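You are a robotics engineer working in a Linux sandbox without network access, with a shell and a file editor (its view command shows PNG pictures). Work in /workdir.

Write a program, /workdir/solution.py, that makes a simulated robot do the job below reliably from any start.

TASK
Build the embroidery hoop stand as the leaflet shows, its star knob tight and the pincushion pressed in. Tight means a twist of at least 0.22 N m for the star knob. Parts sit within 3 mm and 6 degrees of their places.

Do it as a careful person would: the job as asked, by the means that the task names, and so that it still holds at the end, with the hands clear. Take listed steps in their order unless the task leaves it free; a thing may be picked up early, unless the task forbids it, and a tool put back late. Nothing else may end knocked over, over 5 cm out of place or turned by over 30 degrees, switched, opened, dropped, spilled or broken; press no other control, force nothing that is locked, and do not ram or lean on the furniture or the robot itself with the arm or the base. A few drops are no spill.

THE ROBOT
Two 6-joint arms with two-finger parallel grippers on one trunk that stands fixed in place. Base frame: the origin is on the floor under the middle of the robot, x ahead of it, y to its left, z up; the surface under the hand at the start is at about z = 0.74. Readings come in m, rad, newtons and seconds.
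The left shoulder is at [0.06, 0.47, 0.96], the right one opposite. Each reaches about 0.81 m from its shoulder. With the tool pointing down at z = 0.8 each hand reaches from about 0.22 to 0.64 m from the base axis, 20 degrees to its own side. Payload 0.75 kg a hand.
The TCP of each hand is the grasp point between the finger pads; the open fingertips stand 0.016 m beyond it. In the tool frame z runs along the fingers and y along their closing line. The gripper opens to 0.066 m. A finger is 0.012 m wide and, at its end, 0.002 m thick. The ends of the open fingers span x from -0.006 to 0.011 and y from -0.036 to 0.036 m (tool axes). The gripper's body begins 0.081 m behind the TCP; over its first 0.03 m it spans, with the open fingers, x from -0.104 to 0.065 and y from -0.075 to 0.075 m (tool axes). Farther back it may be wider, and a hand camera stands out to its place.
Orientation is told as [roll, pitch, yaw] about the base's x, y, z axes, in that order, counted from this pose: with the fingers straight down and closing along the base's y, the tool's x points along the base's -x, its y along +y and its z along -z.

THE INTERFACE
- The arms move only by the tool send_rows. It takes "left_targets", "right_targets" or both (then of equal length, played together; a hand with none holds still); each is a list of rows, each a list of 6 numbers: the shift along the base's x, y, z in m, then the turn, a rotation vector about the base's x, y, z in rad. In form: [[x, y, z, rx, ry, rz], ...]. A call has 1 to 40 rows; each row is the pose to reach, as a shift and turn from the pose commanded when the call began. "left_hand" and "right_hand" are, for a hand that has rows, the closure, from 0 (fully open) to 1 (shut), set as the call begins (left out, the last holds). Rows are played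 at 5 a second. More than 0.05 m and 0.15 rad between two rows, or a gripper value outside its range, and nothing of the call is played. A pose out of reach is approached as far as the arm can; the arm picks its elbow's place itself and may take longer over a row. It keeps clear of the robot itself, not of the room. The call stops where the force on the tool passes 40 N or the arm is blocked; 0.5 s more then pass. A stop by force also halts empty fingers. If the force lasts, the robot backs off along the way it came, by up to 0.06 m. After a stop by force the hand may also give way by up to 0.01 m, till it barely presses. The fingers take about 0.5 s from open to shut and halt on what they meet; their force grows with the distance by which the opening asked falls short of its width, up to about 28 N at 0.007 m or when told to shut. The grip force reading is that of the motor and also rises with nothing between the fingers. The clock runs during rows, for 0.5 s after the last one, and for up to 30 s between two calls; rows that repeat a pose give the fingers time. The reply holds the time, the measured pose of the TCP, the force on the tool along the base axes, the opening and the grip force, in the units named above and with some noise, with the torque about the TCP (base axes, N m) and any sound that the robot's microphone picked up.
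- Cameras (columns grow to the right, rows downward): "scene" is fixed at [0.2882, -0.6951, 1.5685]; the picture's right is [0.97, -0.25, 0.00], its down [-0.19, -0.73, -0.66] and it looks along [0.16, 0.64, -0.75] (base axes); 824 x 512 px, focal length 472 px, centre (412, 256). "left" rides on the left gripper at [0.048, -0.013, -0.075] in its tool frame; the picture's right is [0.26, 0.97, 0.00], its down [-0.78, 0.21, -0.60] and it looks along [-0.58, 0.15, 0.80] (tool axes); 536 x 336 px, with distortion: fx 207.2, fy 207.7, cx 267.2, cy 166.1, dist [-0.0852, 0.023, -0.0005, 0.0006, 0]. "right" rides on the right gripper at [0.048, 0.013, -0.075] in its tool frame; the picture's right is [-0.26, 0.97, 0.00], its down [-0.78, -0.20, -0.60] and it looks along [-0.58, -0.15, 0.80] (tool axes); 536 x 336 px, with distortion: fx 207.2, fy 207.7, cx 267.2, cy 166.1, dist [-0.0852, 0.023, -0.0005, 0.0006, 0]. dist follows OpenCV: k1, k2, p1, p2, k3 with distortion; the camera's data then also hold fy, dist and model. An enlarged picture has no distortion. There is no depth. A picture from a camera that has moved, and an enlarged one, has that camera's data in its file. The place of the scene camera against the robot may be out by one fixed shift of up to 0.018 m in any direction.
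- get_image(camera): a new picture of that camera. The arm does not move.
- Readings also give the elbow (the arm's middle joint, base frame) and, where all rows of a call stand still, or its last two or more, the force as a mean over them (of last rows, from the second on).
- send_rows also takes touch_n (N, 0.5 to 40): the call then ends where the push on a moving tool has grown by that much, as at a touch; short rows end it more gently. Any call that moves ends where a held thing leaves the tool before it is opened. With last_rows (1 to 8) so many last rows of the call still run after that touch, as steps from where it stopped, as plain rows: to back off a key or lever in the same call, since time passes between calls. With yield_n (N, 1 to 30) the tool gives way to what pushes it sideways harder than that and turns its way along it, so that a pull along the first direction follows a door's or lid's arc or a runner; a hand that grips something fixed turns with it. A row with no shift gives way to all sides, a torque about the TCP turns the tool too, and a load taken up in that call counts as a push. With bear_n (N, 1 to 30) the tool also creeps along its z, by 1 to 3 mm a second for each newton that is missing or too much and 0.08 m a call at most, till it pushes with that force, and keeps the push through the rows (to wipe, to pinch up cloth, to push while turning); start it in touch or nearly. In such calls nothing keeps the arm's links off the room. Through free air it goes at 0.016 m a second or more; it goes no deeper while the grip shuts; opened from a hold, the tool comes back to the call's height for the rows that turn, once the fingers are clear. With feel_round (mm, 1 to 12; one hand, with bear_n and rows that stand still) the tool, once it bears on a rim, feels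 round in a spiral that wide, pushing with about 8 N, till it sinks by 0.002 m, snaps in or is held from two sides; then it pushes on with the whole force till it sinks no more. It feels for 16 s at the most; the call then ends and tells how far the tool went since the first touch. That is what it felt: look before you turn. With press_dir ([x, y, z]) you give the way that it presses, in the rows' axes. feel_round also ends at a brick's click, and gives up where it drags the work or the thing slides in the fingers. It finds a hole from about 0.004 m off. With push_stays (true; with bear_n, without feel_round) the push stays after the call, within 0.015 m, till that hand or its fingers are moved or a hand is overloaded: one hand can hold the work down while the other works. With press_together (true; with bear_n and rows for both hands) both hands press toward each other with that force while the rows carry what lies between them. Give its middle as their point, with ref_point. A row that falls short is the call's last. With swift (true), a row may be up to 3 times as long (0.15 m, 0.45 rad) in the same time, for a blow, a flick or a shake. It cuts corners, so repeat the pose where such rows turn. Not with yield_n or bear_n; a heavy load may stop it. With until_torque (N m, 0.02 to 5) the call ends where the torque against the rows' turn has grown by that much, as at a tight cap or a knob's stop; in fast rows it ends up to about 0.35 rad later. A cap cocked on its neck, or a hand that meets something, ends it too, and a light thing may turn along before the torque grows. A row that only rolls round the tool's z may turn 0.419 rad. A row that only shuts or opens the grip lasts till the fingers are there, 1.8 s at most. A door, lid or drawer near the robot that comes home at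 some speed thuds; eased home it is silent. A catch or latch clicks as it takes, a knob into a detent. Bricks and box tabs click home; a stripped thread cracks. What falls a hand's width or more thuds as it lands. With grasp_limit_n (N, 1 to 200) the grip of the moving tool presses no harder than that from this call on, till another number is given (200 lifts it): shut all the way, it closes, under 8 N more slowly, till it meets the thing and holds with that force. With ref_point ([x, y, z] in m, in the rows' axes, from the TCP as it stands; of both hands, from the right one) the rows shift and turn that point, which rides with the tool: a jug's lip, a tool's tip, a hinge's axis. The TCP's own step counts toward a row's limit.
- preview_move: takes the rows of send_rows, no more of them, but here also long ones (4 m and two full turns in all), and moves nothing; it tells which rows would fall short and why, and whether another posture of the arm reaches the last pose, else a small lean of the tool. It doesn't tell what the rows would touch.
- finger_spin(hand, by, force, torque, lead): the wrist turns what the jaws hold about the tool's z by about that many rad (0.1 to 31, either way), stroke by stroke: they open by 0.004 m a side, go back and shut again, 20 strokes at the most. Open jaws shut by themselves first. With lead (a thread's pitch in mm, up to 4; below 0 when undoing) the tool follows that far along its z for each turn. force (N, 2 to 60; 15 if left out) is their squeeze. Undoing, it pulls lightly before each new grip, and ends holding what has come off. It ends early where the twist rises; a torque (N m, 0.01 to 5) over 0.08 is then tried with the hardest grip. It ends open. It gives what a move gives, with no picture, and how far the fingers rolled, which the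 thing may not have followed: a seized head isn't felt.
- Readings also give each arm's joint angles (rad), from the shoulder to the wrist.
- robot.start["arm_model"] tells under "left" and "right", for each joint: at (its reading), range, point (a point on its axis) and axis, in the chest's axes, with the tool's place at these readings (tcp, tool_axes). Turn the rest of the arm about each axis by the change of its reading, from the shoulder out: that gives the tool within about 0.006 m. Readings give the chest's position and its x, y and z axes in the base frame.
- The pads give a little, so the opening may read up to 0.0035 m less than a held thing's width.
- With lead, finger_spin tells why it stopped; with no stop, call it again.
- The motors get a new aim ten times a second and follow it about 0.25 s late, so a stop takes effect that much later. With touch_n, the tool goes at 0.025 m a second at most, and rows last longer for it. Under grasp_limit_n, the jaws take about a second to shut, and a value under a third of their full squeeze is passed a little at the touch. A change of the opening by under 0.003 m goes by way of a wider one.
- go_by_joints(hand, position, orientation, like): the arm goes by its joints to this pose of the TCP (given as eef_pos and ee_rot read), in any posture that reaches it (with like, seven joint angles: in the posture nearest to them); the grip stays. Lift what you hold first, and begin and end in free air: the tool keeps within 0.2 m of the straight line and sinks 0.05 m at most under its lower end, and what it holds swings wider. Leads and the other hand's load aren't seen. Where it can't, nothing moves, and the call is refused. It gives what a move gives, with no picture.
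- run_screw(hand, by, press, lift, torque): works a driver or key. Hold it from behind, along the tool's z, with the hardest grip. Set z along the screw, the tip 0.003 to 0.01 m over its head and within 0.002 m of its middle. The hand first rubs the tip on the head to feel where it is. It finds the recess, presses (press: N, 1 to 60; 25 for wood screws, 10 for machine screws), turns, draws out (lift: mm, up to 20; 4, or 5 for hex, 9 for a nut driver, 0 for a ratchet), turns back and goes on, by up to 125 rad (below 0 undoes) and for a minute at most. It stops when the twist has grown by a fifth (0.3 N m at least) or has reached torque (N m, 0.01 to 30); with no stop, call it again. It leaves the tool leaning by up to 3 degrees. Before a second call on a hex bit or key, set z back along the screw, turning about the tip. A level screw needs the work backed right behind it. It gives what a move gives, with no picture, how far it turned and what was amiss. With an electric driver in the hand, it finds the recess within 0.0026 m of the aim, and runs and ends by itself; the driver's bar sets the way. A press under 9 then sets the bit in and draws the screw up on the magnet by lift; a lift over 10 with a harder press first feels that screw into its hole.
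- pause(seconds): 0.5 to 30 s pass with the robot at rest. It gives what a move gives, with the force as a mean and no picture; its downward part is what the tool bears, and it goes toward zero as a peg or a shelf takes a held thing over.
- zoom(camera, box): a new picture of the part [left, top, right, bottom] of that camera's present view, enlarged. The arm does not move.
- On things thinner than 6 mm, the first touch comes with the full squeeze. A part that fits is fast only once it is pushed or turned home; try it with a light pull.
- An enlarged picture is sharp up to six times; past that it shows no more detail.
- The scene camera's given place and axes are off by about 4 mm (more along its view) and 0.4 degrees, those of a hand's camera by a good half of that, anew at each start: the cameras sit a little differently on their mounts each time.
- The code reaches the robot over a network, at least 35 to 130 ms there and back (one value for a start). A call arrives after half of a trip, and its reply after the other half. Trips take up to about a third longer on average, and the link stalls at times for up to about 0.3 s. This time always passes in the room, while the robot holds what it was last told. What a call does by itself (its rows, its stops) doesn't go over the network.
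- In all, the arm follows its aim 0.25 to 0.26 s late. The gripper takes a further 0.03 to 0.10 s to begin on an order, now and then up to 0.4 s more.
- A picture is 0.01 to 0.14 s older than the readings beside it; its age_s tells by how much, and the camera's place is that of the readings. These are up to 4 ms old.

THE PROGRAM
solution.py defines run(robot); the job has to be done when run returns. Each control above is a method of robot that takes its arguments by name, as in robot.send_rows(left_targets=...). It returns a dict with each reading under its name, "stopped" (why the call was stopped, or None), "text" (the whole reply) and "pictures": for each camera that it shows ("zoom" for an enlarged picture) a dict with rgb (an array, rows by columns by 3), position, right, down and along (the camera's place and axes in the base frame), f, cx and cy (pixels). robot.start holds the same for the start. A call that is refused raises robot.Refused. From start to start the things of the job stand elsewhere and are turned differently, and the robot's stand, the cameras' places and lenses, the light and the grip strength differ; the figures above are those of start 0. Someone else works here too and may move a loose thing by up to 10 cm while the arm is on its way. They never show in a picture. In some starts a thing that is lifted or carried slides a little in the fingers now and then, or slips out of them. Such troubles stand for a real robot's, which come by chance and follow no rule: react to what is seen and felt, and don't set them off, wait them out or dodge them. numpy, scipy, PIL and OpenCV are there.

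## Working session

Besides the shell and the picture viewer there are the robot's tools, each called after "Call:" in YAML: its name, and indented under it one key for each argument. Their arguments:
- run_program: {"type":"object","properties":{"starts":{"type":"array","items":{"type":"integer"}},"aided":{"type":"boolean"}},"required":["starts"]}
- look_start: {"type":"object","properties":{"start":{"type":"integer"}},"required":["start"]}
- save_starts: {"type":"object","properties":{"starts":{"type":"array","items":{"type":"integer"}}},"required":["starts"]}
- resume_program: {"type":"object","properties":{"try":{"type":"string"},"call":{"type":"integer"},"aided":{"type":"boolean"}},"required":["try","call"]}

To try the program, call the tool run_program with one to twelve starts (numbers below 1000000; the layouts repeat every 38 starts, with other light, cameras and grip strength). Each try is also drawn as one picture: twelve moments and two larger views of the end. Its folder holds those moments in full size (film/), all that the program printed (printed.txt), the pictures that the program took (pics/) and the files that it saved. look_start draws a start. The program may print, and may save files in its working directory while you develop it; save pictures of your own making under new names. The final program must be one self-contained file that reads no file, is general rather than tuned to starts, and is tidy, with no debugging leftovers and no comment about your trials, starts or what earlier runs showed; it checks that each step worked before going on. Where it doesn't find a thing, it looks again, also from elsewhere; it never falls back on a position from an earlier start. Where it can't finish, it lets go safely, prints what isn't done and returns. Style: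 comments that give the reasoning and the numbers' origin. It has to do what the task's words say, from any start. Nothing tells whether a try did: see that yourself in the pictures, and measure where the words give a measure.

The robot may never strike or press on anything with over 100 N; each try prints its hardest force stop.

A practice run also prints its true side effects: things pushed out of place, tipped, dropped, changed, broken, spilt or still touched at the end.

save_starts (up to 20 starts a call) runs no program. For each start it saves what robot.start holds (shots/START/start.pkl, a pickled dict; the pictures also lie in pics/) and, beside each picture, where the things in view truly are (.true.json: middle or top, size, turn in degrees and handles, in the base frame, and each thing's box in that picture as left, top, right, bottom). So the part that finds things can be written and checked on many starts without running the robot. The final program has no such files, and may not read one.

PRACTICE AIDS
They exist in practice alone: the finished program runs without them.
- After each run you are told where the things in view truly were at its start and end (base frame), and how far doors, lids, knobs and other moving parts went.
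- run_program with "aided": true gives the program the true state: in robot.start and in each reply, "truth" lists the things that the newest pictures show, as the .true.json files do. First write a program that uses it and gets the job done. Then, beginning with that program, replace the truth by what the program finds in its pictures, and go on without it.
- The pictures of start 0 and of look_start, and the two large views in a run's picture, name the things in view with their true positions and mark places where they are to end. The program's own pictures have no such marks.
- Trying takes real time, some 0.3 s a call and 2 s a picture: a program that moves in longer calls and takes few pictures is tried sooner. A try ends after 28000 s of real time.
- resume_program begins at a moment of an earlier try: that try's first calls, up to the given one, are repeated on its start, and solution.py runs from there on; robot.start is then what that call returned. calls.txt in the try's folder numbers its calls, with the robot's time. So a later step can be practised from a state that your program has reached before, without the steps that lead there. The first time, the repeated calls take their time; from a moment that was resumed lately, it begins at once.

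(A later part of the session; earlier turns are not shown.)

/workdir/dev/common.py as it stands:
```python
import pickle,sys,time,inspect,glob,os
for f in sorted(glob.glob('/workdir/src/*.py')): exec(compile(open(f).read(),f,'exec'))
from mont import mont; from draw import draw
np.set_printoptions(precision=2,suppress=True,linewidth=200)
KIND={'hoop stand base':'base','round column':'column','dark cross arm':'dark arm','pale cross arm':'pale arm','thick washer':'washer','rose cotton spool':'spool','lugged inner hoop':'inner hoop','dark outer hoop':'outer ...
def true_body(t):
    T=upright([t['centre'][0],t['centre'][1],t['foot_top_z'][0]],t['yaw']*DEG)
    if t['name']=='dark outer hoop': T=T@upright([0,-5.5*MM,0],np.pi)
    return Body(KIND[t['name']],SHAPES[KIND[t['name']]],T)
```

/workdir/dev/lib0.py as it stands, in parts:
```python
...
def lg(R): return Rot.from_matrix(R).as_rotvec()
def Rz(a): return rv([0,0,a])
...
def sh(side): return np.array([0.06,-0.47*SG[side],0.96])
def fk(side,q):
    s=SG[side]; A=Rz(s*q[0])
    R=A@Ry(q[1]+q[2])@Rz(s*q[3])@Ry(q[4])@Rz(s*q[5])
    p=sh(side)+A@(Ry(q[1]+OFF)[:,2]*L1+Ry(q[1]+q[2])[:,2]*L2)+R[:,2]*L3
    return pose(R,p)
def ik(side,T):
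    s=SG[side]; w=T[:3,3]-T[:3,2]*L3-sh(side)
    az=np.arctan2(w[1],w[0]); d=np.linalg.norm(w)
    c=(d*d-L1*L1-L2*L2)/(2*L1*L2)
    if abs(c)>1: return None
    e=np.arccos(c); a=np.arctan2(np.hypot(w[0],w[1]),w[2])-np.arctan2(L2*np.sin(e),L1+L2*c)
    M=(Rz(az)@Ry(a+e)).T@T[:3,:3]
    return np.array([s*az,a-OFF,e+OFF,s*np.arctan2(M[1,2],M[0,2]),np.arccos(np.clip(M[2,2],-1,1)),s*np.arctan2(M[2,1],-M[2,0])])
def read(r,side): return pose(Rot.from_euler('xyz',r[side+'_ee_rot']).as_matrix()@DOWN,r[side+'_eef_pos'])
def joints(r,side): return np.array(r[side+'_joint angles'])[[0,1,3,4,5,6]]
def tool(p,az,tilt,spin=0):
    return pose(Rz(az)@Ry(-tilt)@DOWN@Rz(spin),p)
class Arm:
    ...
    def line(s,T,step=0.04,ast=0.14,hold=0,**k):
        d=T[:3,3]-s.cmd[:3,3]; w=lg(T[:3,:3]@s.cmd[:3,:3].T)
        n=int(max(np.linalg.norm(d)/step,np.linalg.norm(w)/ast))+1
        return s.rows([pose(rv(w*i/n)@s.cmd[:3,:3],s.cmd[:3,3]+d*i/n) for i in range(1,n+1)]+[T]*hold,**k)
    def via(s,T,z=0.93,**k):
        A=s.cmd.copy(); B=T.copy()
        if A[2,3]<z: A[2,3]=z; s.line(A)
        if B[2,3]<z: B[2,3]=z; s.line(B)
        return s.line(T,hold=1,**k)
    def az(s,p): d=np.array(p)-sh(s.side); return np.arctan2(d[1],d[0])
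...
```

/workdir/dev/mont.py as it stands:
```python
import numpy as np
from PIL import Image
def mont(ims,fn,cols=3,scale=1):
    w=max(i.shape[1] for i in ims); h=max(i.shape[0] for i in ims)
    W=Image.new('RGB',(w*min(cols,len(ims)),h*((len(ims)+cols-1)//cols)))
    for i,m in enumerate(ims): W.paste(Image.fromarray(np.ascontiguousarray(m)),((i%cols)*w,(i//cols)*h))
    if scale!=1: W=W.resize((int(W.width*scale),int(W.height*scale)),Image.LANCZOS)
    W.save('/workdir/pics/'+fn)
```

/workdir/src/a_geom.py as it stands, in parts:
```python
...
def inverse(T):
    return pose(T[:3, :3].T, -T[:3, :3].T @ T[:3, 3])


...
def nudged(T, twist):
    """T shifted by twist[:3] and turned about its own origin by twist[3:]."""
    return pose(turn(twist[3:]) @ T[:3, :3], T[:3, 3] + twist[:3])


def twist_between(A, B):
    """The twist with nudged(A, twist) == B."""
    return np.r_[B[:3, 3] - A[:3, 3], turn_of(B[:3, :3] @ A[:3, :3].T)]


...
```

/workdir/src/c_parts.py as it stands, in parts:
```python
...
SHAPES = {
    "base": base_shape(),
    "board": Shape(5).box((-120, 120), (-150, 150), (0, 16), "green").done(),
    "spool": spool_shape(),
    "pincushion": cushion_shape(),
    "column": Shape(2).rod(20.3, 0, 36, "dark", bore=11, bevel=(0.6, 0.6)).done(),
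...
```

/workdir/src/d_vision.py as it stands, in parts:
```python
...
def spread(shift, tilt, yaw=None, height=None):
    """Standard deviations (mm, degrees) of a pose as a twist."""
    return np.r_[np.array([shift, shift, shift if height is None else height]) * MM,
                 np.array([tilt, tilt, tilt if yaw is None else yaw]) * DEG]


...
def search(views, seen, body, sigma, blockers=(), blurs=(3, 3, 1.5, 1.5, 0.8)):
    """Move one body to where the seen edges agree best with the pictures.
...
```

```bash
cd /workdir/dev; cat > cal3.py <<'EOF'
from common import *
import lib0
res=pickle.load(open('cal2.pkl','rb'))
def jac(side,q):
    T=lib0.fk(side,q); return np.array([twist_between(T,lib0.fk(side,q+1e-6*e))/1e-6 for e in np.eye(6)]).T
def feats(x,mount,which):
    side=x['side']; T=x['Cr']@inverse(mount); q=lib0.ik(side,T); J=jac(side,q); R=T[:3,:3]; p=T[:3,3]-lib0.sh(side)
    F={}
    F['off']=J*2*DEG
    F['base']=np.c_[np.vstack([np.eye(3),np.zeros((3,3))])*5*MM,np.array([np.r_[np.cross(a,p),a] for a in (EX,EY)]).T*.5*DEG]
    F['tool']=np.block([[R*5*MM,np.zeros((3,3))],[np.zeros((3,3)),R*1*DEG]])
    up=np.sin(q[1]+.196); fo=np.sin(q[1]+q[2]); w=np.cross(R[:,2],-EZ)@J[3:]
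    F['sag']=np.c_[J[:,1]*up,J[:,1]*fo,J[:,2]*fo,J[:,3]*w[3],J[:,4]*w[4]]*1*DEG
    F['gain']=J*(q-[.7,.2,1.6,0,1.1,0])*.01
    F['sin']=np.c_[J*np.sin(q),J*np.cos(q)]*.01
    F['sin2']=np.c_[J*np.sin(2*q),J*np.cos(2*q)]*.005
    F['play']=J*np.tanh((lib0.ik(side,x['cmd'])-q)/.003)*.003
    return np.hstack([F[k] for k in which]), twist_between(T,x['C']@inverse(mount))
for s,rows in res.items():
  for side in ('right','left'):
    X=[x for x in rows if x['side']==side and x['kind']=='rand' and x['sup'][0]>.55]
    mount=nudged(X[0]['mount'],np.mean([twist_between(X[0]['mount'],x['mount']) for x in X],0))
    print(s,side,len(X),'mount',mount[:3,3]*1e3,'sd',np.std([twist_between(mount,x['mount']) for x in X],0)/spread(1,1), 'meas sd',np.median([np.sqrt(np.diag(x['cov'])) for x in X],0)/spread(1,1))
    for which in (['off','tool'],['off','base','tool'],['off','base','tool','sag'],['off','base','tool','sag','play'],['off','base','tool','sag','gain'],['off','base','tool','sag','sin','sin2','play']):
        D=[feats(x,mount,which) for x in X]; W=[np.linalg.inv(x['cov']+np.diag(spread(.3,.05)**2)) for x in X]
        H=np.eye(D[0][0].shape[1])+sum(A.T@w@A for (A,y),w in zip(D,W)); th=np.linalg.solve(H,sum(A.T@w@y for (A,y),w in zip(D,W)))
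        r=np.array([y-A@th for A,y in D])/spread(1,1); print('  ',np.sqrt((r**2).mean(0)),which)
        if which[-2:]==['sag','play']: print('     ',th)
import matplotlib
EOF
python3 cal3.py; cat > cal4.py <<'EOF'
from common import *
import lib0
np.set_printoptions(precision=1)
res=pickle.load(open('cal2.pkl','rb'))
X=[x for x in res[16] if x['kind']=='hyst']; mount=X[0]['mount']
q=lambda T: lib0.ik('right',T)*1e3
c0=q(X[0]['cmd']); t0=q(X[0]['C']@inverse(mount))-q(X[0]['Cr']@inverse(mount)); p0=(X[0]['C']@inverse(mount)-X[0]['Cr']@inverse(mount))[:3,3]
f=lambda v:' '.join('%5.1f'%a for a in v)
for x in X: print(f(q(x['cmd'])-c0),'|',f(q(x['Cr']@inverse(mount))-c0),'|',f(q(x['C']@inverse(mount))-q(x['Cr']@inverse(mount))-t0),'|',f(((x['C']@inverse(mount)-x['Cr']@inverse(mount))[:3,3]-p0)*1e3))
EOF
python3 cal4.py
```

```text
2 right 22 mount [ 47.5235  12.8067 -74.9336] sd [0.2231 0.2802 0.152  0.0393 0.0348 0.0424] meas sd [0.4973 0.4289 0.4977 0.0804 0.1571 0.0626]
   [0.7849 0.8189 1.0558 0.1804 0.2469 0.1003] ['off', 'tool']
   [0.632  0.847  1.0651 0.1855 0.226  0.1078] ['off', 'base', 'tool']
   [0.6542 0.8229 1.0544 0.1898 0.2146 0.1007] ['off', 'base', 'tool', 'sag']
   [0.6524 0.8138 1.0486 0.1895 0.214  0.0965] ['off', 'base', 'tool', 'sag', 'play']
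      [-0.1107 -0.3057  0.484   0.3836 -0.3148 -0.6239 -0.0146 -0.2062  0.2067  0.2757 -0.148   0.9469 -0.1731 -0.4195 -0.241   0.269  -0.312   0.0685  0.4507 -0.6148  0.3113  0.0061 -0.0242  0.1119
 -0.033  -0.2364 -0.221  -0.1264]
   [0.6468 0.8204 1.0556 0.1878 0.2132 0.0919] ['off', 'base', 'tool', 'sag', 'gain']
   [0.6479 0.7845 1.0392 0.1849 0.2169 0.0887] ['off', 'base', 'tool', 'sag', 'sin', 'sin2', 'play']
2 left 22 mount [ 47.9239 -12.9173 -75.5238] sd [0.4631 0.3355 0.1767 0.0511 0.0515 0.0399] meas sd [0.7279 0.7606 0.6769 0.193  0.2562 0.0963]
   [1.5076 1.4124 1.0225 0.4365 0.4335 0.1191] ['off', 'tool']
   [1.4276 1.3607 1.0214 0.4293 0.4288 0.1167] ['off', 'base', 'tool']
   [1.4109 1.3464 0.9956 0.4291 0.4203 0.1144] ['off', 'base', 'tool', 'sag']
   [1.4459 1.3674 0.9591 0.4229 0.4276 0.1168] ['off', 'base', 'tool', 'sag', 'play']
      [-0.3191 -0.201   0.1152  0.7155  0.0442  0.2959 -0.0481 -0.0486  0.2731 -0.0526 -0.0185 -0.5233 -0.3183 -0.4303 -0.1384 -0.0789 -0.148   0.086   0.6508 -0.4378 -0.317   0.1723  0.1474 -0.0391
  0.0758  0.5191 -0.0859  0.0194]
   [1.4364 1.3085 0.9951 0.4216 0.4339 0.1272] ['off', 'base', 'tool', 'sag', 'gain']
   [1.4127 1.3322 0.9418 0.4205 0.4131 0.1117] ['off', 'base', 'tool', 'sag', 'sin', 'sin2', 'play']
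16 right 22 mount [ 47.6427  12.4384 -74.8972] sd [0.2728 0.2378 0.177  0.0463 0.0366 0.0315] meas sd [0.4752 0.4361 0.452  0.0917 0.1566 0.0692]
   [1.1024 1.8465 0.9923 0.2161 0.2486 0.1366] ['off', 'tool']
   [0.6709 1.0465 0.7236 0.2001 0.2293 0.0909] ['off', 'base', 'tool']
   [0.7171 0.9976 0.7239 0.1992 0.2295 0.0903] ['off', 'base', 'tool', 'sag']
   [0.729  0.9695 0.7293 0.1979 0.2321 0.0853] ['off', 'base', 'tool', 'sag', 'play']
      [ 0.4223  0.2588 -0.0938 -1.3781 -1.017  -0.7664 -1.369   0.5267  0.6389 -0.2333  0.366  -0.0704 -0.3684  0.4976  0.0222  0.2863 -0.3832 -0.1561 -0.3383  0.1365  0.0703 -0.0099  0.1334  0.14
  0.1077  0.0255  0.0304 -0.0193]
   [0.6892 0.9271 0.7113 0.1922 0.2293 0.0833] ['off', 'base', 'tool', 'sag', 'gain']
   [0.6977 0.8931 0.7258 0.1924 0.2255 0.0829] ['off', 'base', 'tool', 'sag', 'sin', 'sin2', 'play']
16 left 22 mount [ 47.7626 -12.6398 -75.6829] sd [0.487  0.5943 0.2534 0.0442 0.0664 0.0441] meas sd [0.6195 0.6098 0.5381 0.1442 0.1951 0.0632]
   [1.5464 2.1279 1.178  0.6914 0.4512 0.1978] ['off', 'tool']
   [1.5075 1.9904 0.9832 0.6379 0.446  0.1735] ['off', 'base', 'tool']
   [1.4289 1.8173 0.9797 0.5983 0.4323 0.1673] ['off', 'base', 'tool', 'sag']
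   [1.4377 1.8214 0.9632 0.6005 0.4329 0.1684] ['off', 'base', 'tool', 'sag', 'play']
      [-0.4611 -0.615  -0.0025  1.2556 -0.0545 -1.0211 -0.0668 -0.1583 -0.3843  0.1962  1.195   0.5652 -0.2787 -0.1254 -0.0725  0.0757  0.5106  0.3967  0.0235  0.1746  0.34    0.2034  0.0907  0.025
 -0.0492  0.0628  0.0768  0.0635]
   [1.414  1.8073 0.9609 0.5903 0.429  0.1655] ['off', 'base', 'tool', 'sag', 'gain']
   [1.3957 1.8267 0.8728 0.5818 0.416  0.1455] ['off', 'base', 'tool', 'sag', 'sin', 'sin2', 'play']
  0.0   0.0   0.0   0.0   0.0   0.0 | -13.5   9.6  13.0  30.4   2.9 -27.9 |   0.0   0.0   0.0   0.0   0.0   0.0 |   0.0   0.0   0.0
  1.7   4.4  -4.4   5.0   5.0   5.0 | -11.8   9.2  14.2  30.6   3.4 -25.4 |   0.0   0.2  -1.5  -0.4   1.4  -0.1 |   0.2   0.1   0.3
  3.5   8.8  -8.8  10.0  10.0  10.0 | -10.2   8.8  13.1  37.0  16.9 -14.3 |  -1.1   0.5  -2.0   1.1   1.9  -2.5 |   0.5  -0.3   0.2
  5.3  13.1 -13.1  15.0  15.0  15.0 |  -8.8   8.6  12.5  37.2  18.5 -11.5 |  -1.2   0.8  -2.9   1.6   3.1  -3.2 |   0.5  -0.3   0.2
  7.0  17.5 -17.5  20.0  20.0  20.0 |  -8.4   8.7   8.3  45.6  20.1 -10.7 |  -1.4   0.8  -2.8   2.3   3.4  -3.7 |   0.4  -0.4   0.1
  8.8  21.9 -21.9  25.0  25.0  25.0 |  -5.5  10.3   2.3  48.1  27.4   2.4 |  -1.7   0.7  -2.2   2.1   2.6  -3.8 |   0.5  -0.5  -0.0
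 10.5  26.3 -26.3  30.0  30.0  30.0 |  -3.2  16.0  -1.1  55.4  29.7   4.0 |  -1.2   0.4  -2.4   1.9   2.9  -3.5 |   0.3  -0.4   0.1
 12.2  30.6 -30.6  35.0  35.0  35.0 |  -3.0  17.4  -1.6  61.6  30.1   4.2 |  -1.2   0.4  -2.0   2.4   2.7  -3.8 |   0.2  -0.5  -0.0
 14.0  35.0 -35.0  40.0  40.0  40.0 |  -1.0  22.7 -10.3  61.4  42.6  17.1 |  -1.3  -0.1  -0.4   2.8   1.3  -4.1 |   0.2  -0.6  -0.3
 12.2  30.6 -30.6  35.0  35.0  35.0 |  -0.8  23.2 -13.6  61.6  46.0  17.2 |  -1.3  -0.2  -0.9   2.4   1.7  -4.2 |   0.2  -0.6  -0.1
 10.5  26.3 -26.3  30.0  30.0  30.0 |  -0.5  22.6 -12.9  58.3  34.4  15.3 |  -1.8   0.7  -2.1   3.1   2.2  -4.7 |   0.4  -0.5  -0.1
  8.8  21.9 -21.9  25.0  25.0  25.0 |  -0.7  23.2 -14.3  52.2  33.2  13.8 |  -1.5  -0.1  -0.3   3.0   1.2  -4.7 |   0.1  -0.6  -0.2
  7.0  17.5 -17.5  20.0  20.0  20.0 |  -0.5  22.2 -11.9  48.2  31.8   2.6 |  -1.8   1.0  -2.8   2.7   3.0  -4.5 |   0.5  -0.4  -0.0
  5.3  13.1 -13.1  15.0  15.0  15.0 |  -0.6  22.3  -8.3  46.2  24.5  -3.5 |  -1.9   0.8  -1.8   3.4   2.0  -4.8 |   0.3  -0.4  -0.2
  3.5   8.8  -8.8  10.0  10.0  10.0 |  -1.5  22.8  -4.4  46.1  20.1 -14.8 |  -1.7  -0.0  -1.4   3.2   2.0  -4.6 |   0.2  -0.4   0.1
  1.7   4.4  -4.4   5.0   5.0   5.0 |  -1.8  20.4  -1.7  33.6  18.0 -14.8 |  -1.3  -0.1  -1.5   2.5   2.4  -4.3 |   0.2  -0.3   0.3
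  0.0   0.0   0.0   0.0   0.0   0.0 |  -4.0  16.0   4.5  32.2   9.1 -19.7 |  -1.4   0.5  -2.9   2.0   2.9  -3.6 |   0.4  -0.1   0.5
 -1.8  -4.4   4.4  -5.0  -5.0  -5.0 |  -4.1   9.4  13.8  21.9  -2.8 -19.8 |  -0.6  -0.3  -0.6   0.3   0.8  -1.3 |   0.1  -0.0   0.4
 -3.5  -8.7   8.7 -10.0 -10.0 -10.0 |  -7.2   8.7  13.0  21.4   1.5 -32.2 |  -0.5  -0.2   0.0   0.5   0.3  -1.3 |   0.1  -0.1   0.2
 -5.2 -13.1  13.1 -15.0 -15.0 -15.0 |  -8.0   2.5  18.2  13.4  -8.7 -35.3 |  -0.5   0.2  -1.2  -0.3   1.1  -0.4 |   0.2   0.1   0.4
 -7.0 -17.5  17.5 -20.0 -20.0 -20.0 |  -8.1   1.2  18.7  11.3  -7.9 -35.4 |  -0.7  -0.0  -0.5  -0.1   0.5  -0.6 |   0.3  -0.0   0.4
 -8.8 -21.9  21.9 -25.0 -25.0 -25.0 | -10.6  -5.9  25.0   6.4 -17.6 -46.1 |  -0.6   0.2  -0.7  -0.2   0.8  -0.3 |   0.2   0.1   0.4
-10.5 -26.2  26.2 -30.0 -30.0 -30.0 | -14.0 -10.3  30.0   6.1 -18.3 -52.1 |  -0.4  -0.0  -0.5  -0.5   0.6  -0.3 |   0.2   0.1   0.5
-12.2 -30.6  30.6 -35.0 -35.0 -35.0 | -14.1 -18.6  38.2  -5.5 -29.5 -52.3 |  -0.5   0.6  -0.9  -0.4   0.6   0.1 |   0.3   0.3   0.5
-14.0 -35.0  35.0 -40.0 -40.0 -40.0 | -16.8 -20.6  38.2  -7.4 -29.6 -58.4 |  -1.2  -0.4   1.0   0.8  -1.0  -1.2 |   0.2   0.1   0.5
-12.2 -30.6  30.6 -35.0 -35.0 -35.0 | -17.1 -20.8  38.5  -9.0 -29.6 -58.7 |  -1.3  -0.4   0.5   1.0  -0.2  -1.6 |   0.3   0.0   0.6
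-10.5 -26.2  26.2 -30.0 -30.0 -30.0 | -17.3 -21.5  40.0   0.9 -30.5 -58.6 |  -0.8  -0.2   0.4   0.2  -0.7  -0.7 |   0.2   0.1   0.5
 -8.8 -21.9  21.9 -25.0 -25.0 -25.0 | -16.9 -21.5  39.5   7.1 -22.6 -57.0 |  -0.9  -0.0   0.3  -0.1  -0.6  -0.5 |   0.4  -0.0   0.3
 -7.0 -17.5  17.5 -20.0 -20.0 -20.0 | -17.1 -22.2  39.9   6.5 -18.4 -49.9 |  -0.8   0.8  -1.0   0.1   0.6  -0.9 |   0.4   0.1   0.3
 -5.2 -13.1  13.1 -15.0 -15.0 -15.0 | -17.0 -21.5  33.6  10.4  -8.6 -43.1 |  -0.9  -0.1  -0.1   0.7   0.2  -1.3 |   0.4  -0.1   0.4
 -3.5  -8.7   8.7 -10.0 -10.0 -10.0 | -16.6 -20.6  32.4  13.7  -5.2 -33.9 |  -1.2  -0.5   0.5   1.1  -0.1  -1.9 |   0.4  -0.3   0.4
 -1.8  -4.4   4.4  -5.0  -5.0  -5.0 | -15.7 -16.2  29.2  19.4  -2.9 -34.0 |  -0.4   0.3  -0.0   0.1  -0.3  -0.4 |   0.2  -0.0   0.0
  0.0   0.0   0.0   0.0   0.0   0.0 | -14.4 -11.2  25.0  24.3  -0.8 -23.9 |  -0.6  -0.5   0.2   0.4   0.2  -0.9 |   0.2  -0.2   0.3
  1.7   4.4  -4.4   5.0   5.0   5.0 | -13.5 -12.0  25.7  29.8   0.1 -23.4 |  -1.1   0.6  -1.3   0.9   1.0  -1.8 |   0.5  -0.2   0.2
  3.5   8.8  -8.8  10.0  10.0  10.0 | -11.3  -2.9  16.1  36.9  10.4 -21.0 |  -2.2   0.3  -1.9   2.7   2.5  -4.6 |   0.6  -0.6   0.3
  5.3  13.1 -13.1  15.0  15.0  15.0 | -10.4  -2.9  15.7  40.3  10.4 -10.9 |  -1.5   0.5  -2.0   2.3   2.6  -3.8 |   0.4  -0.4   0.2
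  7.0  17.5 -17.5  20.0  20.0  20.0 |  -6.6   6.1   5.4  46.0  24.2  -6.0 |  -1.4  -0.1  -1.4   1.5   2.3  -3.2 |   0.4  -0.6   0.2Traceback (most recent call last):
  File "/workdir/dev/cal3.py", line 29, in <module>
    import matplotlib
ModuleNotFoundError: No module named 'matplotlib'
```

```bash
cd /workdir
cat > dev/e4.py <<'EOF'
def run(robot):
    R,L=Arm(robot,'right'),Arm(robot,'left')
    L.via(tool([0.25,0.65,1.05],0.6,0))
    a=R; out=[]
    def rec(kind): out.append((kind,a.r['time_s'],ik(a.side,a.cmd),joints(a.r,a.side),a.cmd[:3,3],a.T[:3,3],a.r['right_wrist_force'],a.r['right_torque'],ik(a.side,a.T)))
    p=[.43,-.08,.9]; T=tool(p,a.az(p),.25); a.line(T); q0=ik(a.side,T); rec('hold')
    for i in range(10): a.r=robot.pause(seconds=.5); rec('hold')
    for i in range(10): a.rows([T]); rec('hold')
    amp=np.array([.5,1,-1,1,1,1])*1e-3
    for x in list(range(50))+list(range(50,-10,-1)):
        a.rows([fk(a.side,q0+amp*x)]); rec('ramp')
    rng=np.random.default_rng(0)
    band=np.array([6.3,14.5,12,3,2,3])*1e-3
    for name,A,seq in [('d1',band+np.array([3,6,6,10,10,10])*1e-3,[1,-1,.9,-.9,.8,-.8,.7,-.7,.6,-.6,.5,-.5,.3,-.3,0]),('d2',band*1.5+np.array([3,6,6,12,12,12])*1e-3,list(np.linspace(1,.2,29)*(-1)**np.arange(29))+[0])]:
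      for i in range(12):
        q=q0+rng.normal(size=6)*.005
        a.rows([fk(a.side,q+A*x) for x in seq]); rec(name)
    pickle.dump(out,open('d.pkl','wb'))
EOF
cat dev/lib0.py dev/e4.py > solution.py
cat > dev/plot.py <<'EOF'
import numpy as np, cv2
def plot(series,w=600,h=250,title=''):
    m=np.full((h,w,3),255,'uint8'); xs=np.concatenate([s[0] for s in series]); ys=np.concatenate([s[1] for s in series])
    x0,x1,y0,y1=xs.min(),xs.max(),ys.min(),ys.max()+1e-9
    for (x,y),c in zip(series,[(0,0,255),(255,0,0),(0,150,0),(0,0,0),(200,120,0),(150,0,150)]):
        P=np.c_[10+(np.array(x)-x0)/(x1-x0)*(w-20),h-10-(np.array(y)-y0)/(y1-y0)*(h-30)].astype(np.int32)
        cv2.polylines(m,[P],False,c,1,cv2.LINE_AA)
        for p in P: cv2.circle(m,tuple(int(v) for v in p),1,c,-1)
    cv2.putText(m,f'{title} y {y0:.1f}..{y1:.1f} x {x0:.1f}..{x1:.1f}',(5,14),0,.45,(0,0,0),1,cv2.LINE_AA); return m
EOF
```

```text
(no output)
```

Call:
run_program:
  starts: [16]
  aided: true

```text
start 16: the program crashed; ended at 162 s after 145 calls; force stops 0; side effects: none; picture: runs/008_start16/film.png
truly, at the start (base frame, m): hoop stand base middle [0.5, -0.02, 0.785], turned -95.0 degrees; round column middle [0.629, -0.031, 0.758], turned 139.0 degrees; dark cross arm middle [0.454, 0.212, 0.763], turned -92.0 degrees; pale cross arm middle [0.392, 0.336, 0.763], turned -91.0 degrees; thick washer middle [0.34, 0.077, 0.743], turned -109.0 degrees; rose cotton spool middle [0.465, -0.461, 0.76], turned -110.0 degrees; lugged inner hoop middle [0.586, 0.262, 0.764], turned -88.0 degrees; dark outer hoop middle [0.554, -0.299, 0.763], turned -140.0 degrees; hoop leg middle [0.435, -0.205, 0.791], turned -90.0 degrees; hoop leg middle [0.435, -0.265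, 0.791], turned -90.0 degrees; hoop leg middle [0.435, -0.325, 0.791], turned -90.0 degrees; hoop leg middle [0.435, -0.385, 0.791], turned -90.0 degrees; star knob middle [0.372, -0.134, 0.751], turned 7.0 degrees; pincushion middle [0.392, -0.477, 0.761], turned -113.0 degrees; hoop parts board middle [0.524, 0.26, 0.748], turned -88.0 degrees
truly, at the end (base frame, m): hoop stand base middle [0.483, 0.005, 0.785], turned -95.0 degrees; round column middle [0.629, -0.031, 0.758], turned 139.0 degrees; dark cross arm middle [0.454, 0.212, 0.763], turned -92.0 degrees; pale cross arm middle [0.392, 0.336, 0.763], turned -91.0 degrees; thick washer middle [0.34, 0.077, 0.743], turned -109.0 degrees; rose cotton spool middle [0.465, -0.461, 0.76], turned -110.0 degrees; lugged inner hoop middle [0.586, 0.262, 0.764], turned -88.0 degrees; dark outer hoop middle [0.554, -0.299, 0.763], turned -140.0 degrees; hoop leg middle [0.435, -0.205, 0.791], turned -90.0 degrees; hoop leg middle [0.435, -0.265, 0.791], turned -90.0 degrees; hoop leg middle [0.435, -0.325, 0.791], turned -90.0 degrees; hoop leg middle [0.435, -0.385, 0.791], turned -90.0 degrees; star knob middle [0.372, -0.134, 0.751], turned 7.0 degrees; pincushion middle [0.392, -0.477, 0.761], turned -113.0 degrees; leg parts board middle [0.495, -0.295, 0.755], turned -90.0 degrees; hoop parts board middle [0.524, 0.26, 0.748], turned -88.0 degrees
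Traceback (most recent call last):
  File "solution.py", line 87, in run
    a.rows([fk(a.side,q+A*x) for x in seq]); rec(name)
    ~~~~~~^^^^^^^^^^^^^^^^^^^^^^^^^^^^^^^^^
  File "solution.py", line 45, in rows
    s.r=s.robot.send_rows(**kw,**k); s.cmd=c[-1].copy()
        ~~~~~~~~~~~~~~~~~^^^^^^^^^^
Refused: row 2 steps farther than a row can; nothing moved
```

```bash
cd /workdir/dev; cat > t.py <<'EOF'
import pickle,glob,numpy as np
from plot import plot; from mont import mont
np.set_printoptions(precision=2,suppress=True,linewidth=200)
o=pickle.load(open(sorted(glob.glob('../runs/*/d.pkl'))[-1],'rb'))
X=[x for x in o if x[0] in('hold','ramp')]
c=np.array([x[2] for x in X]); q=np.array([x[8] for x in X]); n=np.arange(len(X))
ims=[plot([(n,(c[:,j]-c[0,j])*1e3),(n,(q[:,j]-c[0,j])*1e3)],title='q%d'%(j+1)) for j in range(6)]
mont(ims,'a.png',2)
print(np.array([x[5]-X[0][5] for x in X[:21]]).T*1e3)
for k in ('d1','d2'):
    Y=[x for x in o if x[0]==k]; e=np.array([x[8]-x[2] for x in Y])*1e3; p=np.array([x[5]-x[4] for x in Y])*1e3
    print(k,e.mean(0),e.std(0),p.mean(0),p.std(0))
EOF
python3 t.py
```

```text
Traceback (most recent call last):
  File "/workdir/dev/t.py", line 7, in <module>
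    ims=[plot([(n,(c[:,j]-c[0,j])*1e3),(n,(q[:,j]-c[0,j])*1e3)],title='q%d'%(j+1)) for j in range(6)]
                   ~^^^^^
IndexError: too many indices for array: array is 1-dimensional, but 2 were indexed
```

View /workdir/pics/a.png

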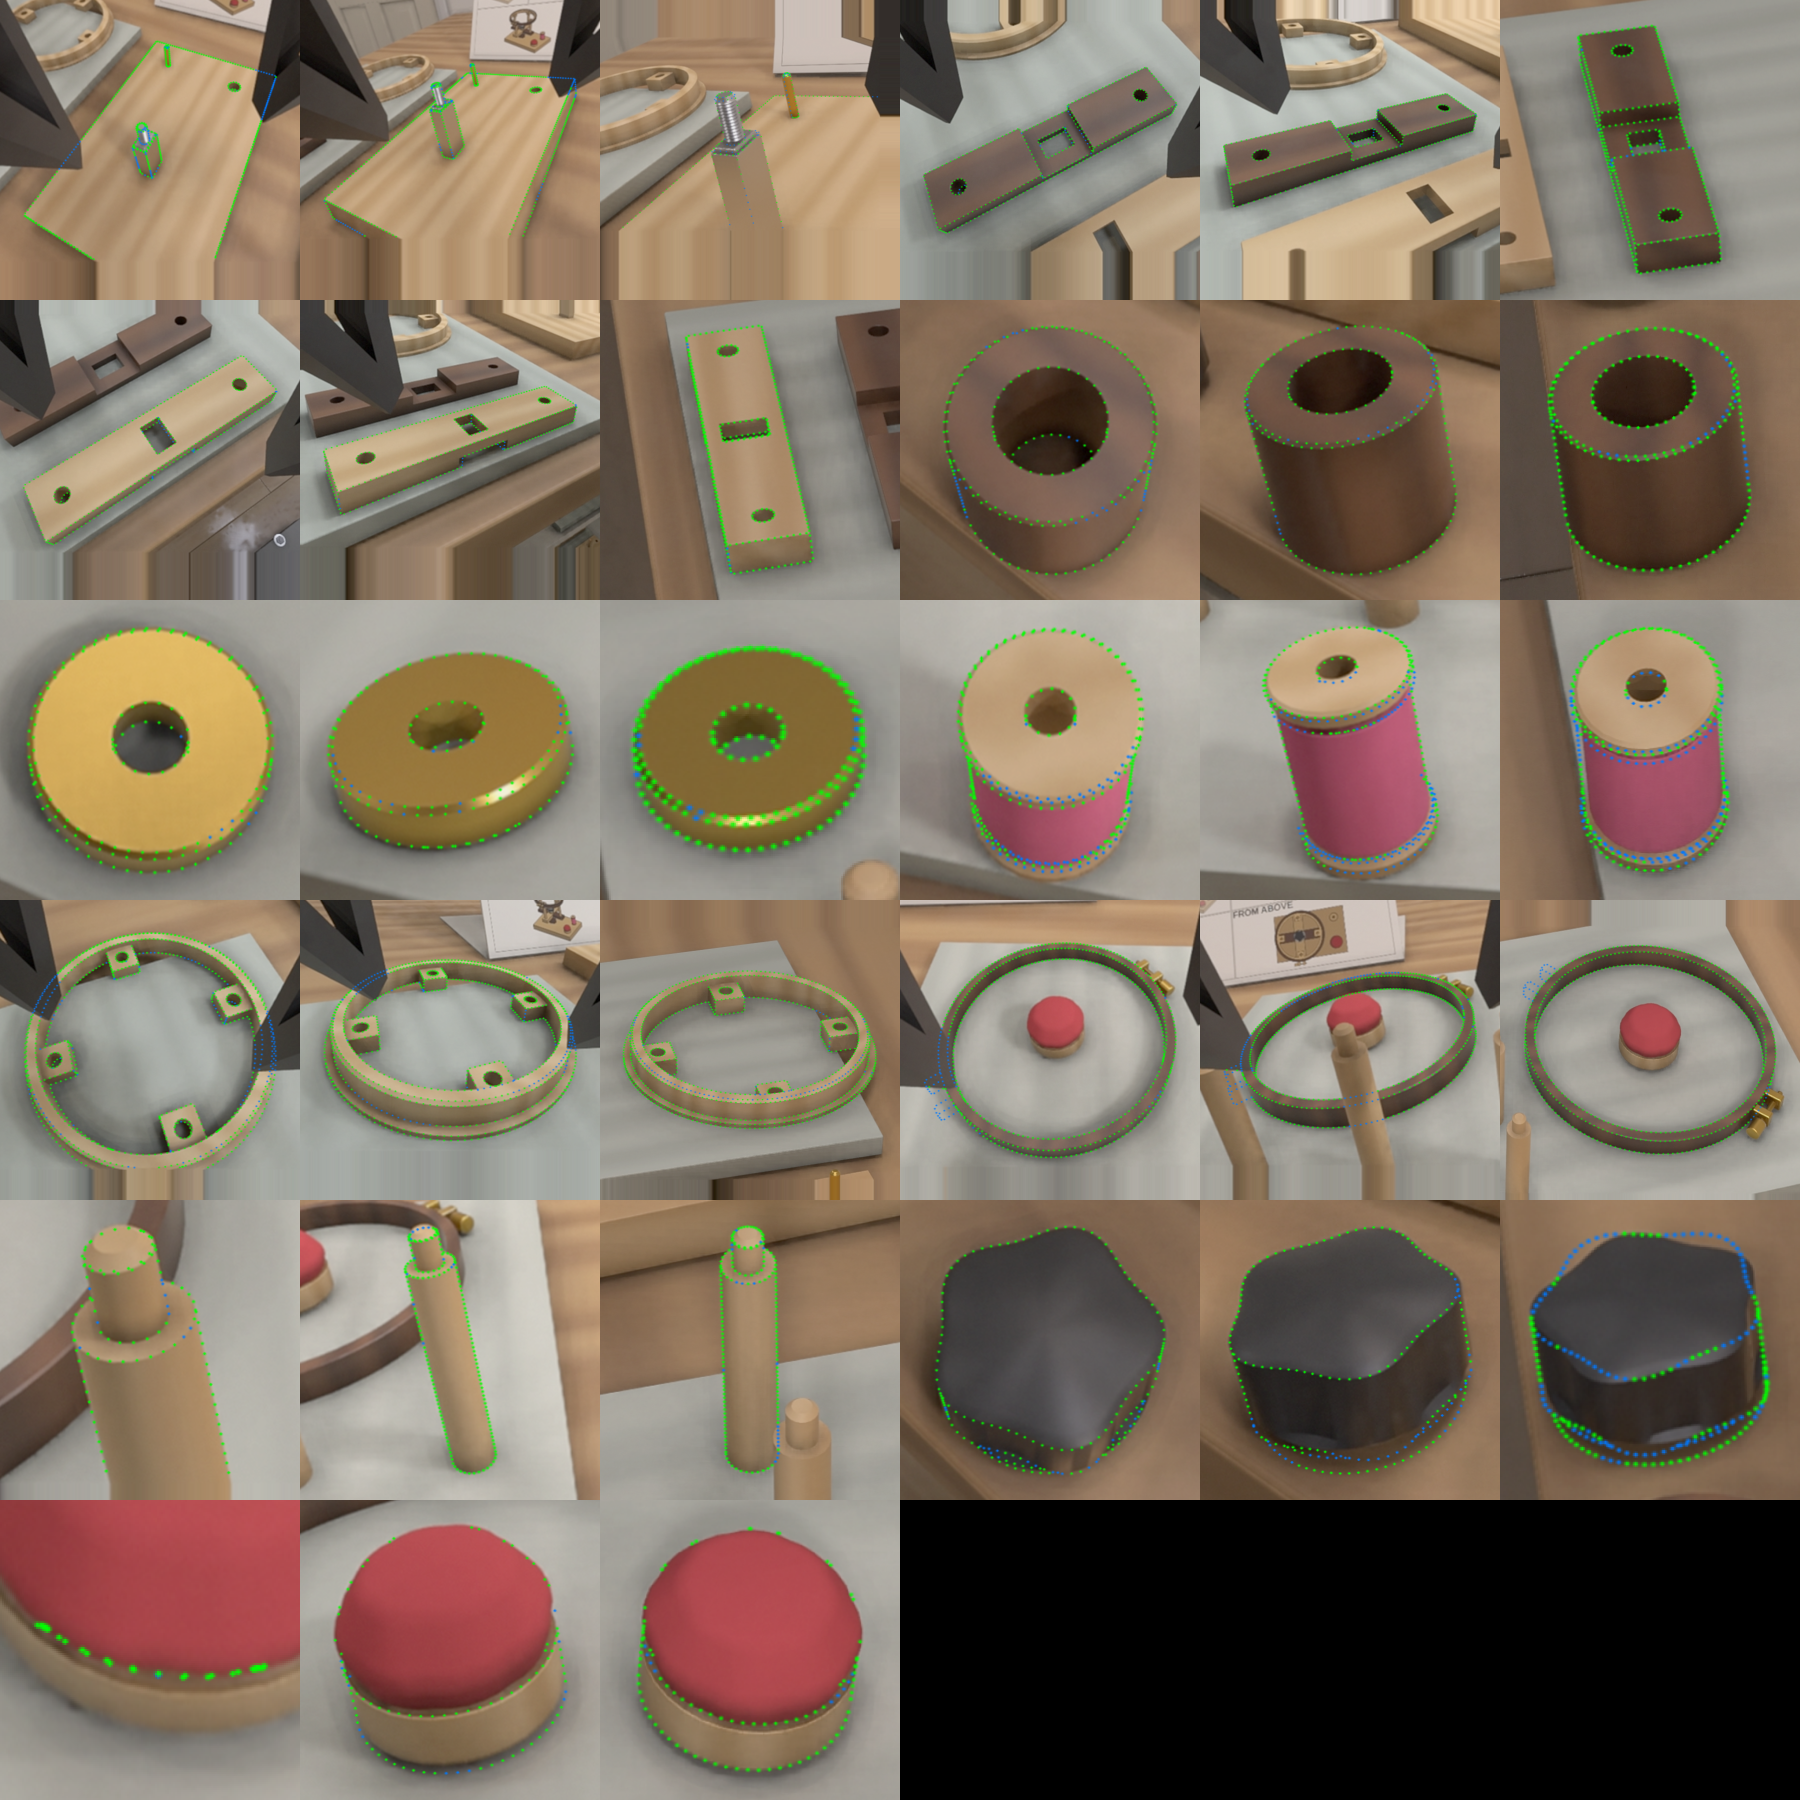

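```bash
cd /workdir; rm pics/a.png
python3 - <<'EOF'
s=open('dev/e4.py').read()
s=s.replace("q+A*x)","q+A*x*[1,1,-1,1,1,1])").replace("list(range(50))+list(range(50,-10,-1))","list(range(50))+list(range(50,0,-1))").replace("    rng=np","    pickle.dump(out,open('d.pkl','wb'))\n    rng=np")
open('dev/e4.py','w').write(s)
EOF
cat dev/lib0.py dev/e4.py > solution.py
```

```text
(no output)
```

Call:
run_program:
  starts: [16]
  aided: true

```text
start 16: the program ran to its end; ended at 233 s after 146 calls; force stops 0; side effects: none; picture: runs/009_start16/film.png
truly, at the start (base frame, m): hoop stand base middle [0.5, -0.02, 0.785], turned -95.0 degrees; round column middle [0.629, -0.031, 0.758], turned 139.0 degrees; dark cross arm middle [0.454, 0.212, 0.763], turned -92.0 degrees; pale cross arm middle [0.392, 0.336, 0.763], turned -91.0 degrees; thick washer middle [0.34, 0.077, 0.743], turned -109.0 degrees; rose cotton spool middle [0.465, -0.461, 0.76], turned -110.0 degrees; lugged inner hoop middle [0.586, 0.262, 0.764], turned -88.0 degrees; dark outer hoop middle [0.554, -0.299, 0.763], turned -140.0 degrees; hoop leg middle [0.435, -0.205, 0.791], turned -90.0 degrees; hoop leg middle [0.435, -0.265, 0.791], turned -90.0 degrees; hoop leg middle [0.435, -0.325, 0.791], turned -90.0 degrees; hoop leg middle [0.435, -0.385, 0.791], turned -90.0 degrees; star knob middle [0.372, -0.134, 0.751], turned 7.0 degrees; pincushion middle [0.392, -0.477, 0.761], turned -113.0 degrees; hoop parts board middle [0.524, 0.26, 0.748], turned -88.0 degrees
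truly, at the end (base frame, m): hoop stand base middle [0.5, -0.02, 0.785], turned -95.0 degrees; round column middle [0.629, -0.031, 0.758], turned 139.0 degrees; dark cross arm middle [0.454, 0.212, 0.763], turned -92.0 degrees; pale cross arm middle [0.392, 0.336, 0.763], turned -91.0 degrees; thick washer middle [0.34, 0.077, 0.743], turned -109.0 degrees; rose cotton spool middle [0.465, -0.461, 0.76], turned -110.0 degrees; lugged inner hoop middle [0.586, 0.262, 0.764], turned -88.0 degrees; dark outer hoop middle [0.554, -0.299, 0.763], turned -140.0 degrees; hoop leg middle [0.435, -0.205, 0.791], turned -90.0 degrees; hoop leg middle [0.435, -0.265, 0.791], turned -90.0 degrees; hoop leg middle [0.435, -0.325, 0.791], turned -90.0 degrees; hoop leg middle [0.435, -0.385, 0.791], turned -90.0 degrees; star knob middle [0.372, -0.134, 0.751], turned 7.0 degrees; pincushion middle [0.392, -0.477, 0.761], turned -113.0 degrees; leg parts board middle [0.495, -0.295, 0.755], turned -90.0 degrees; hoop stand leaflet middle [0.8, -0.142, 0.873], turned -90.0 degrees
```

```bash
cd /workdir/dev; python3 t.py
```

```text
[[ 0.   0.2  0.1  0.  -0.1 -0.2 -0.2 -0.3 -0.3 -0.3 -0.1 -0.1 -0.1 -0.1 -0.2 -0.2 -0.5 -0.5 -0.5 -0.5 -0.5]
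 [ 0.   0.3  0.2  0.1 -0.2 -0.3 -0.3 -0.4 -0.5 -0.5 -0.6 -0.6 -0.6 -0.7 -0.7 -0.7 -0.8 -0.9 -0.9 -0.9 -0.9]
 [ 0.  -0.8 -1.1 -1.3 -1.5 -1.7 -1.9 -2.1 -2.3 -2.5 -2.8 -2.9 -3.  -3.1 -3.2 -3.3 -3.4 -3.5 -3.6 -3.7 -3.8]]
d1 [-10.17   3.08  12.38  25.97   7.44 -22.11] [1.87 3.07 2.17 1.84 2.59 1.81] [-2.84 -4.49 -6.04] [1.02 0.58 1.66]
d2 [ -8.26   3.35  12.22  27.58   6.27 -21.86] [0.81 1.18 1.48 1.74 1.85 1.83] [-3.61 -3.42 -6.07] [0.63 0.37 0.65]
```

View /workdir/pics/a.png

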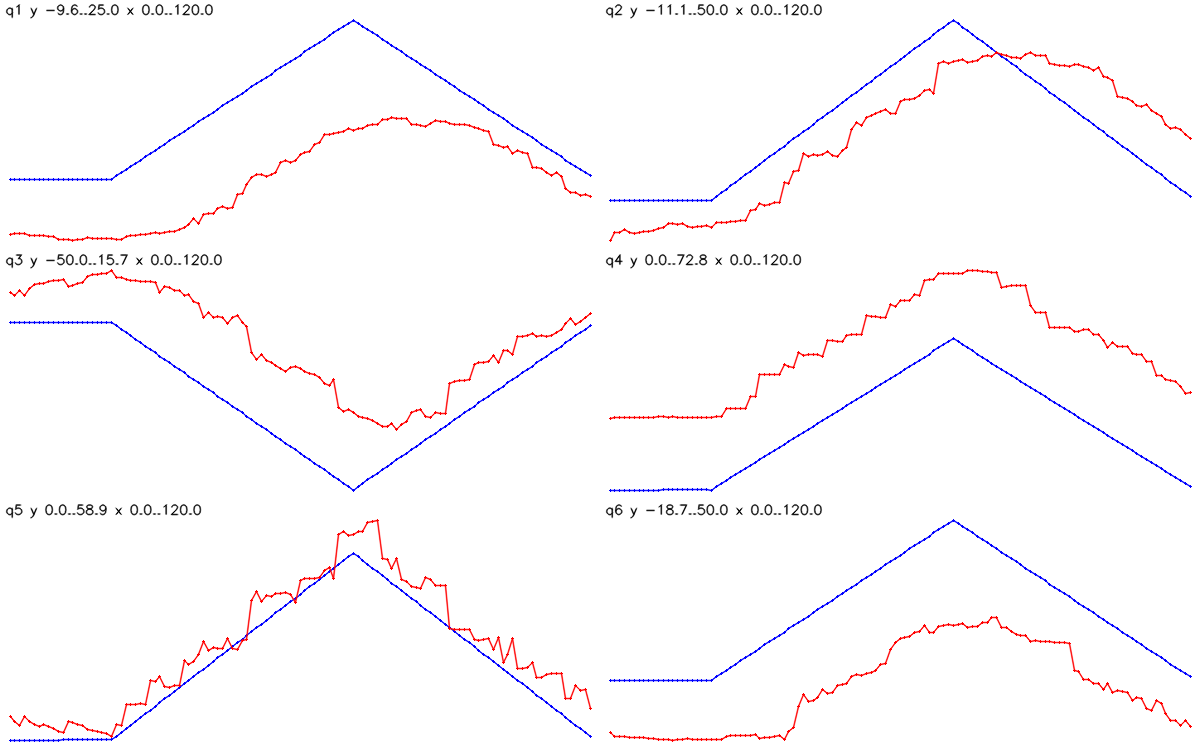

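```bash
cd /workdir/dev; cat > t.py <<'EOF'
import pickle,glob,numpy as np
from plot import plot; from mont import mont
from lib0 import *
o=pickle.load(open(sorted(glob.glob('../runs/*/d.pkl'))[-1],'rb'))
X=[x for x in o if x[0] in('hold','ramp')]
c=np.array([x[2] for x in X]); q=np.array([x[3] for x in X]);q2=np.array([x[8] for x in X]); n=np.arange(len(X))
def jac(q):
    T=fk('right',q); return np.array([np.r_[(fk('right',q+1e-6*e)-T)[:3,3],lg(fk('right',q+1e-6*e)[:3,:3]@T[:3,:3].T)]/1e-6 for e in np.eye(6)]).T
tau=np.array([jac(x[3]).T@np.r_[x[6],x[7]] for x in X])
ims=[]
for j in range(6):
    e=(q[:,j]-c[:,j])*1e3; k=np.polyfit(e,tau[:,j],1); print(j,k[0]*1e3,-k[1]/k[0],np.std(tau[:,j]-np.polyval(k,e)))
    ims.append(plot([(n,e),(n,(q2[:,j]-c[:,j])*1e3),(n,tau[:,j]/[.8,.13,.2,.02,.02,.02][j])],title='q%d'%(j+1),w=500,h=220))
p=np.array([x[5]-x[4] for x in X])*1e3@Rz(c[0,0])
ims+=[plot([(n,p[:,j])],title='rtz'[j],w=500,h=220) for j in range(3)]
mont(ims,'a.png',3)
EOF
python3 t.py
```

```text
0 24.93552199240571 -9.796070899803379 0.3083594519078227
1 0.4955852467329614 -66.14729901114306 0.7796246870241719
2 302.9130520322395 13.597245383007103 1.222337877363665
3 40.78883784281687 26.869957490823445 0.16857136347968965
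4 -97.46172584679867 8.11002469911602 1.6712264603018627
5 16.044283749254845 -23.772797818185353 0.05443762558529734
```

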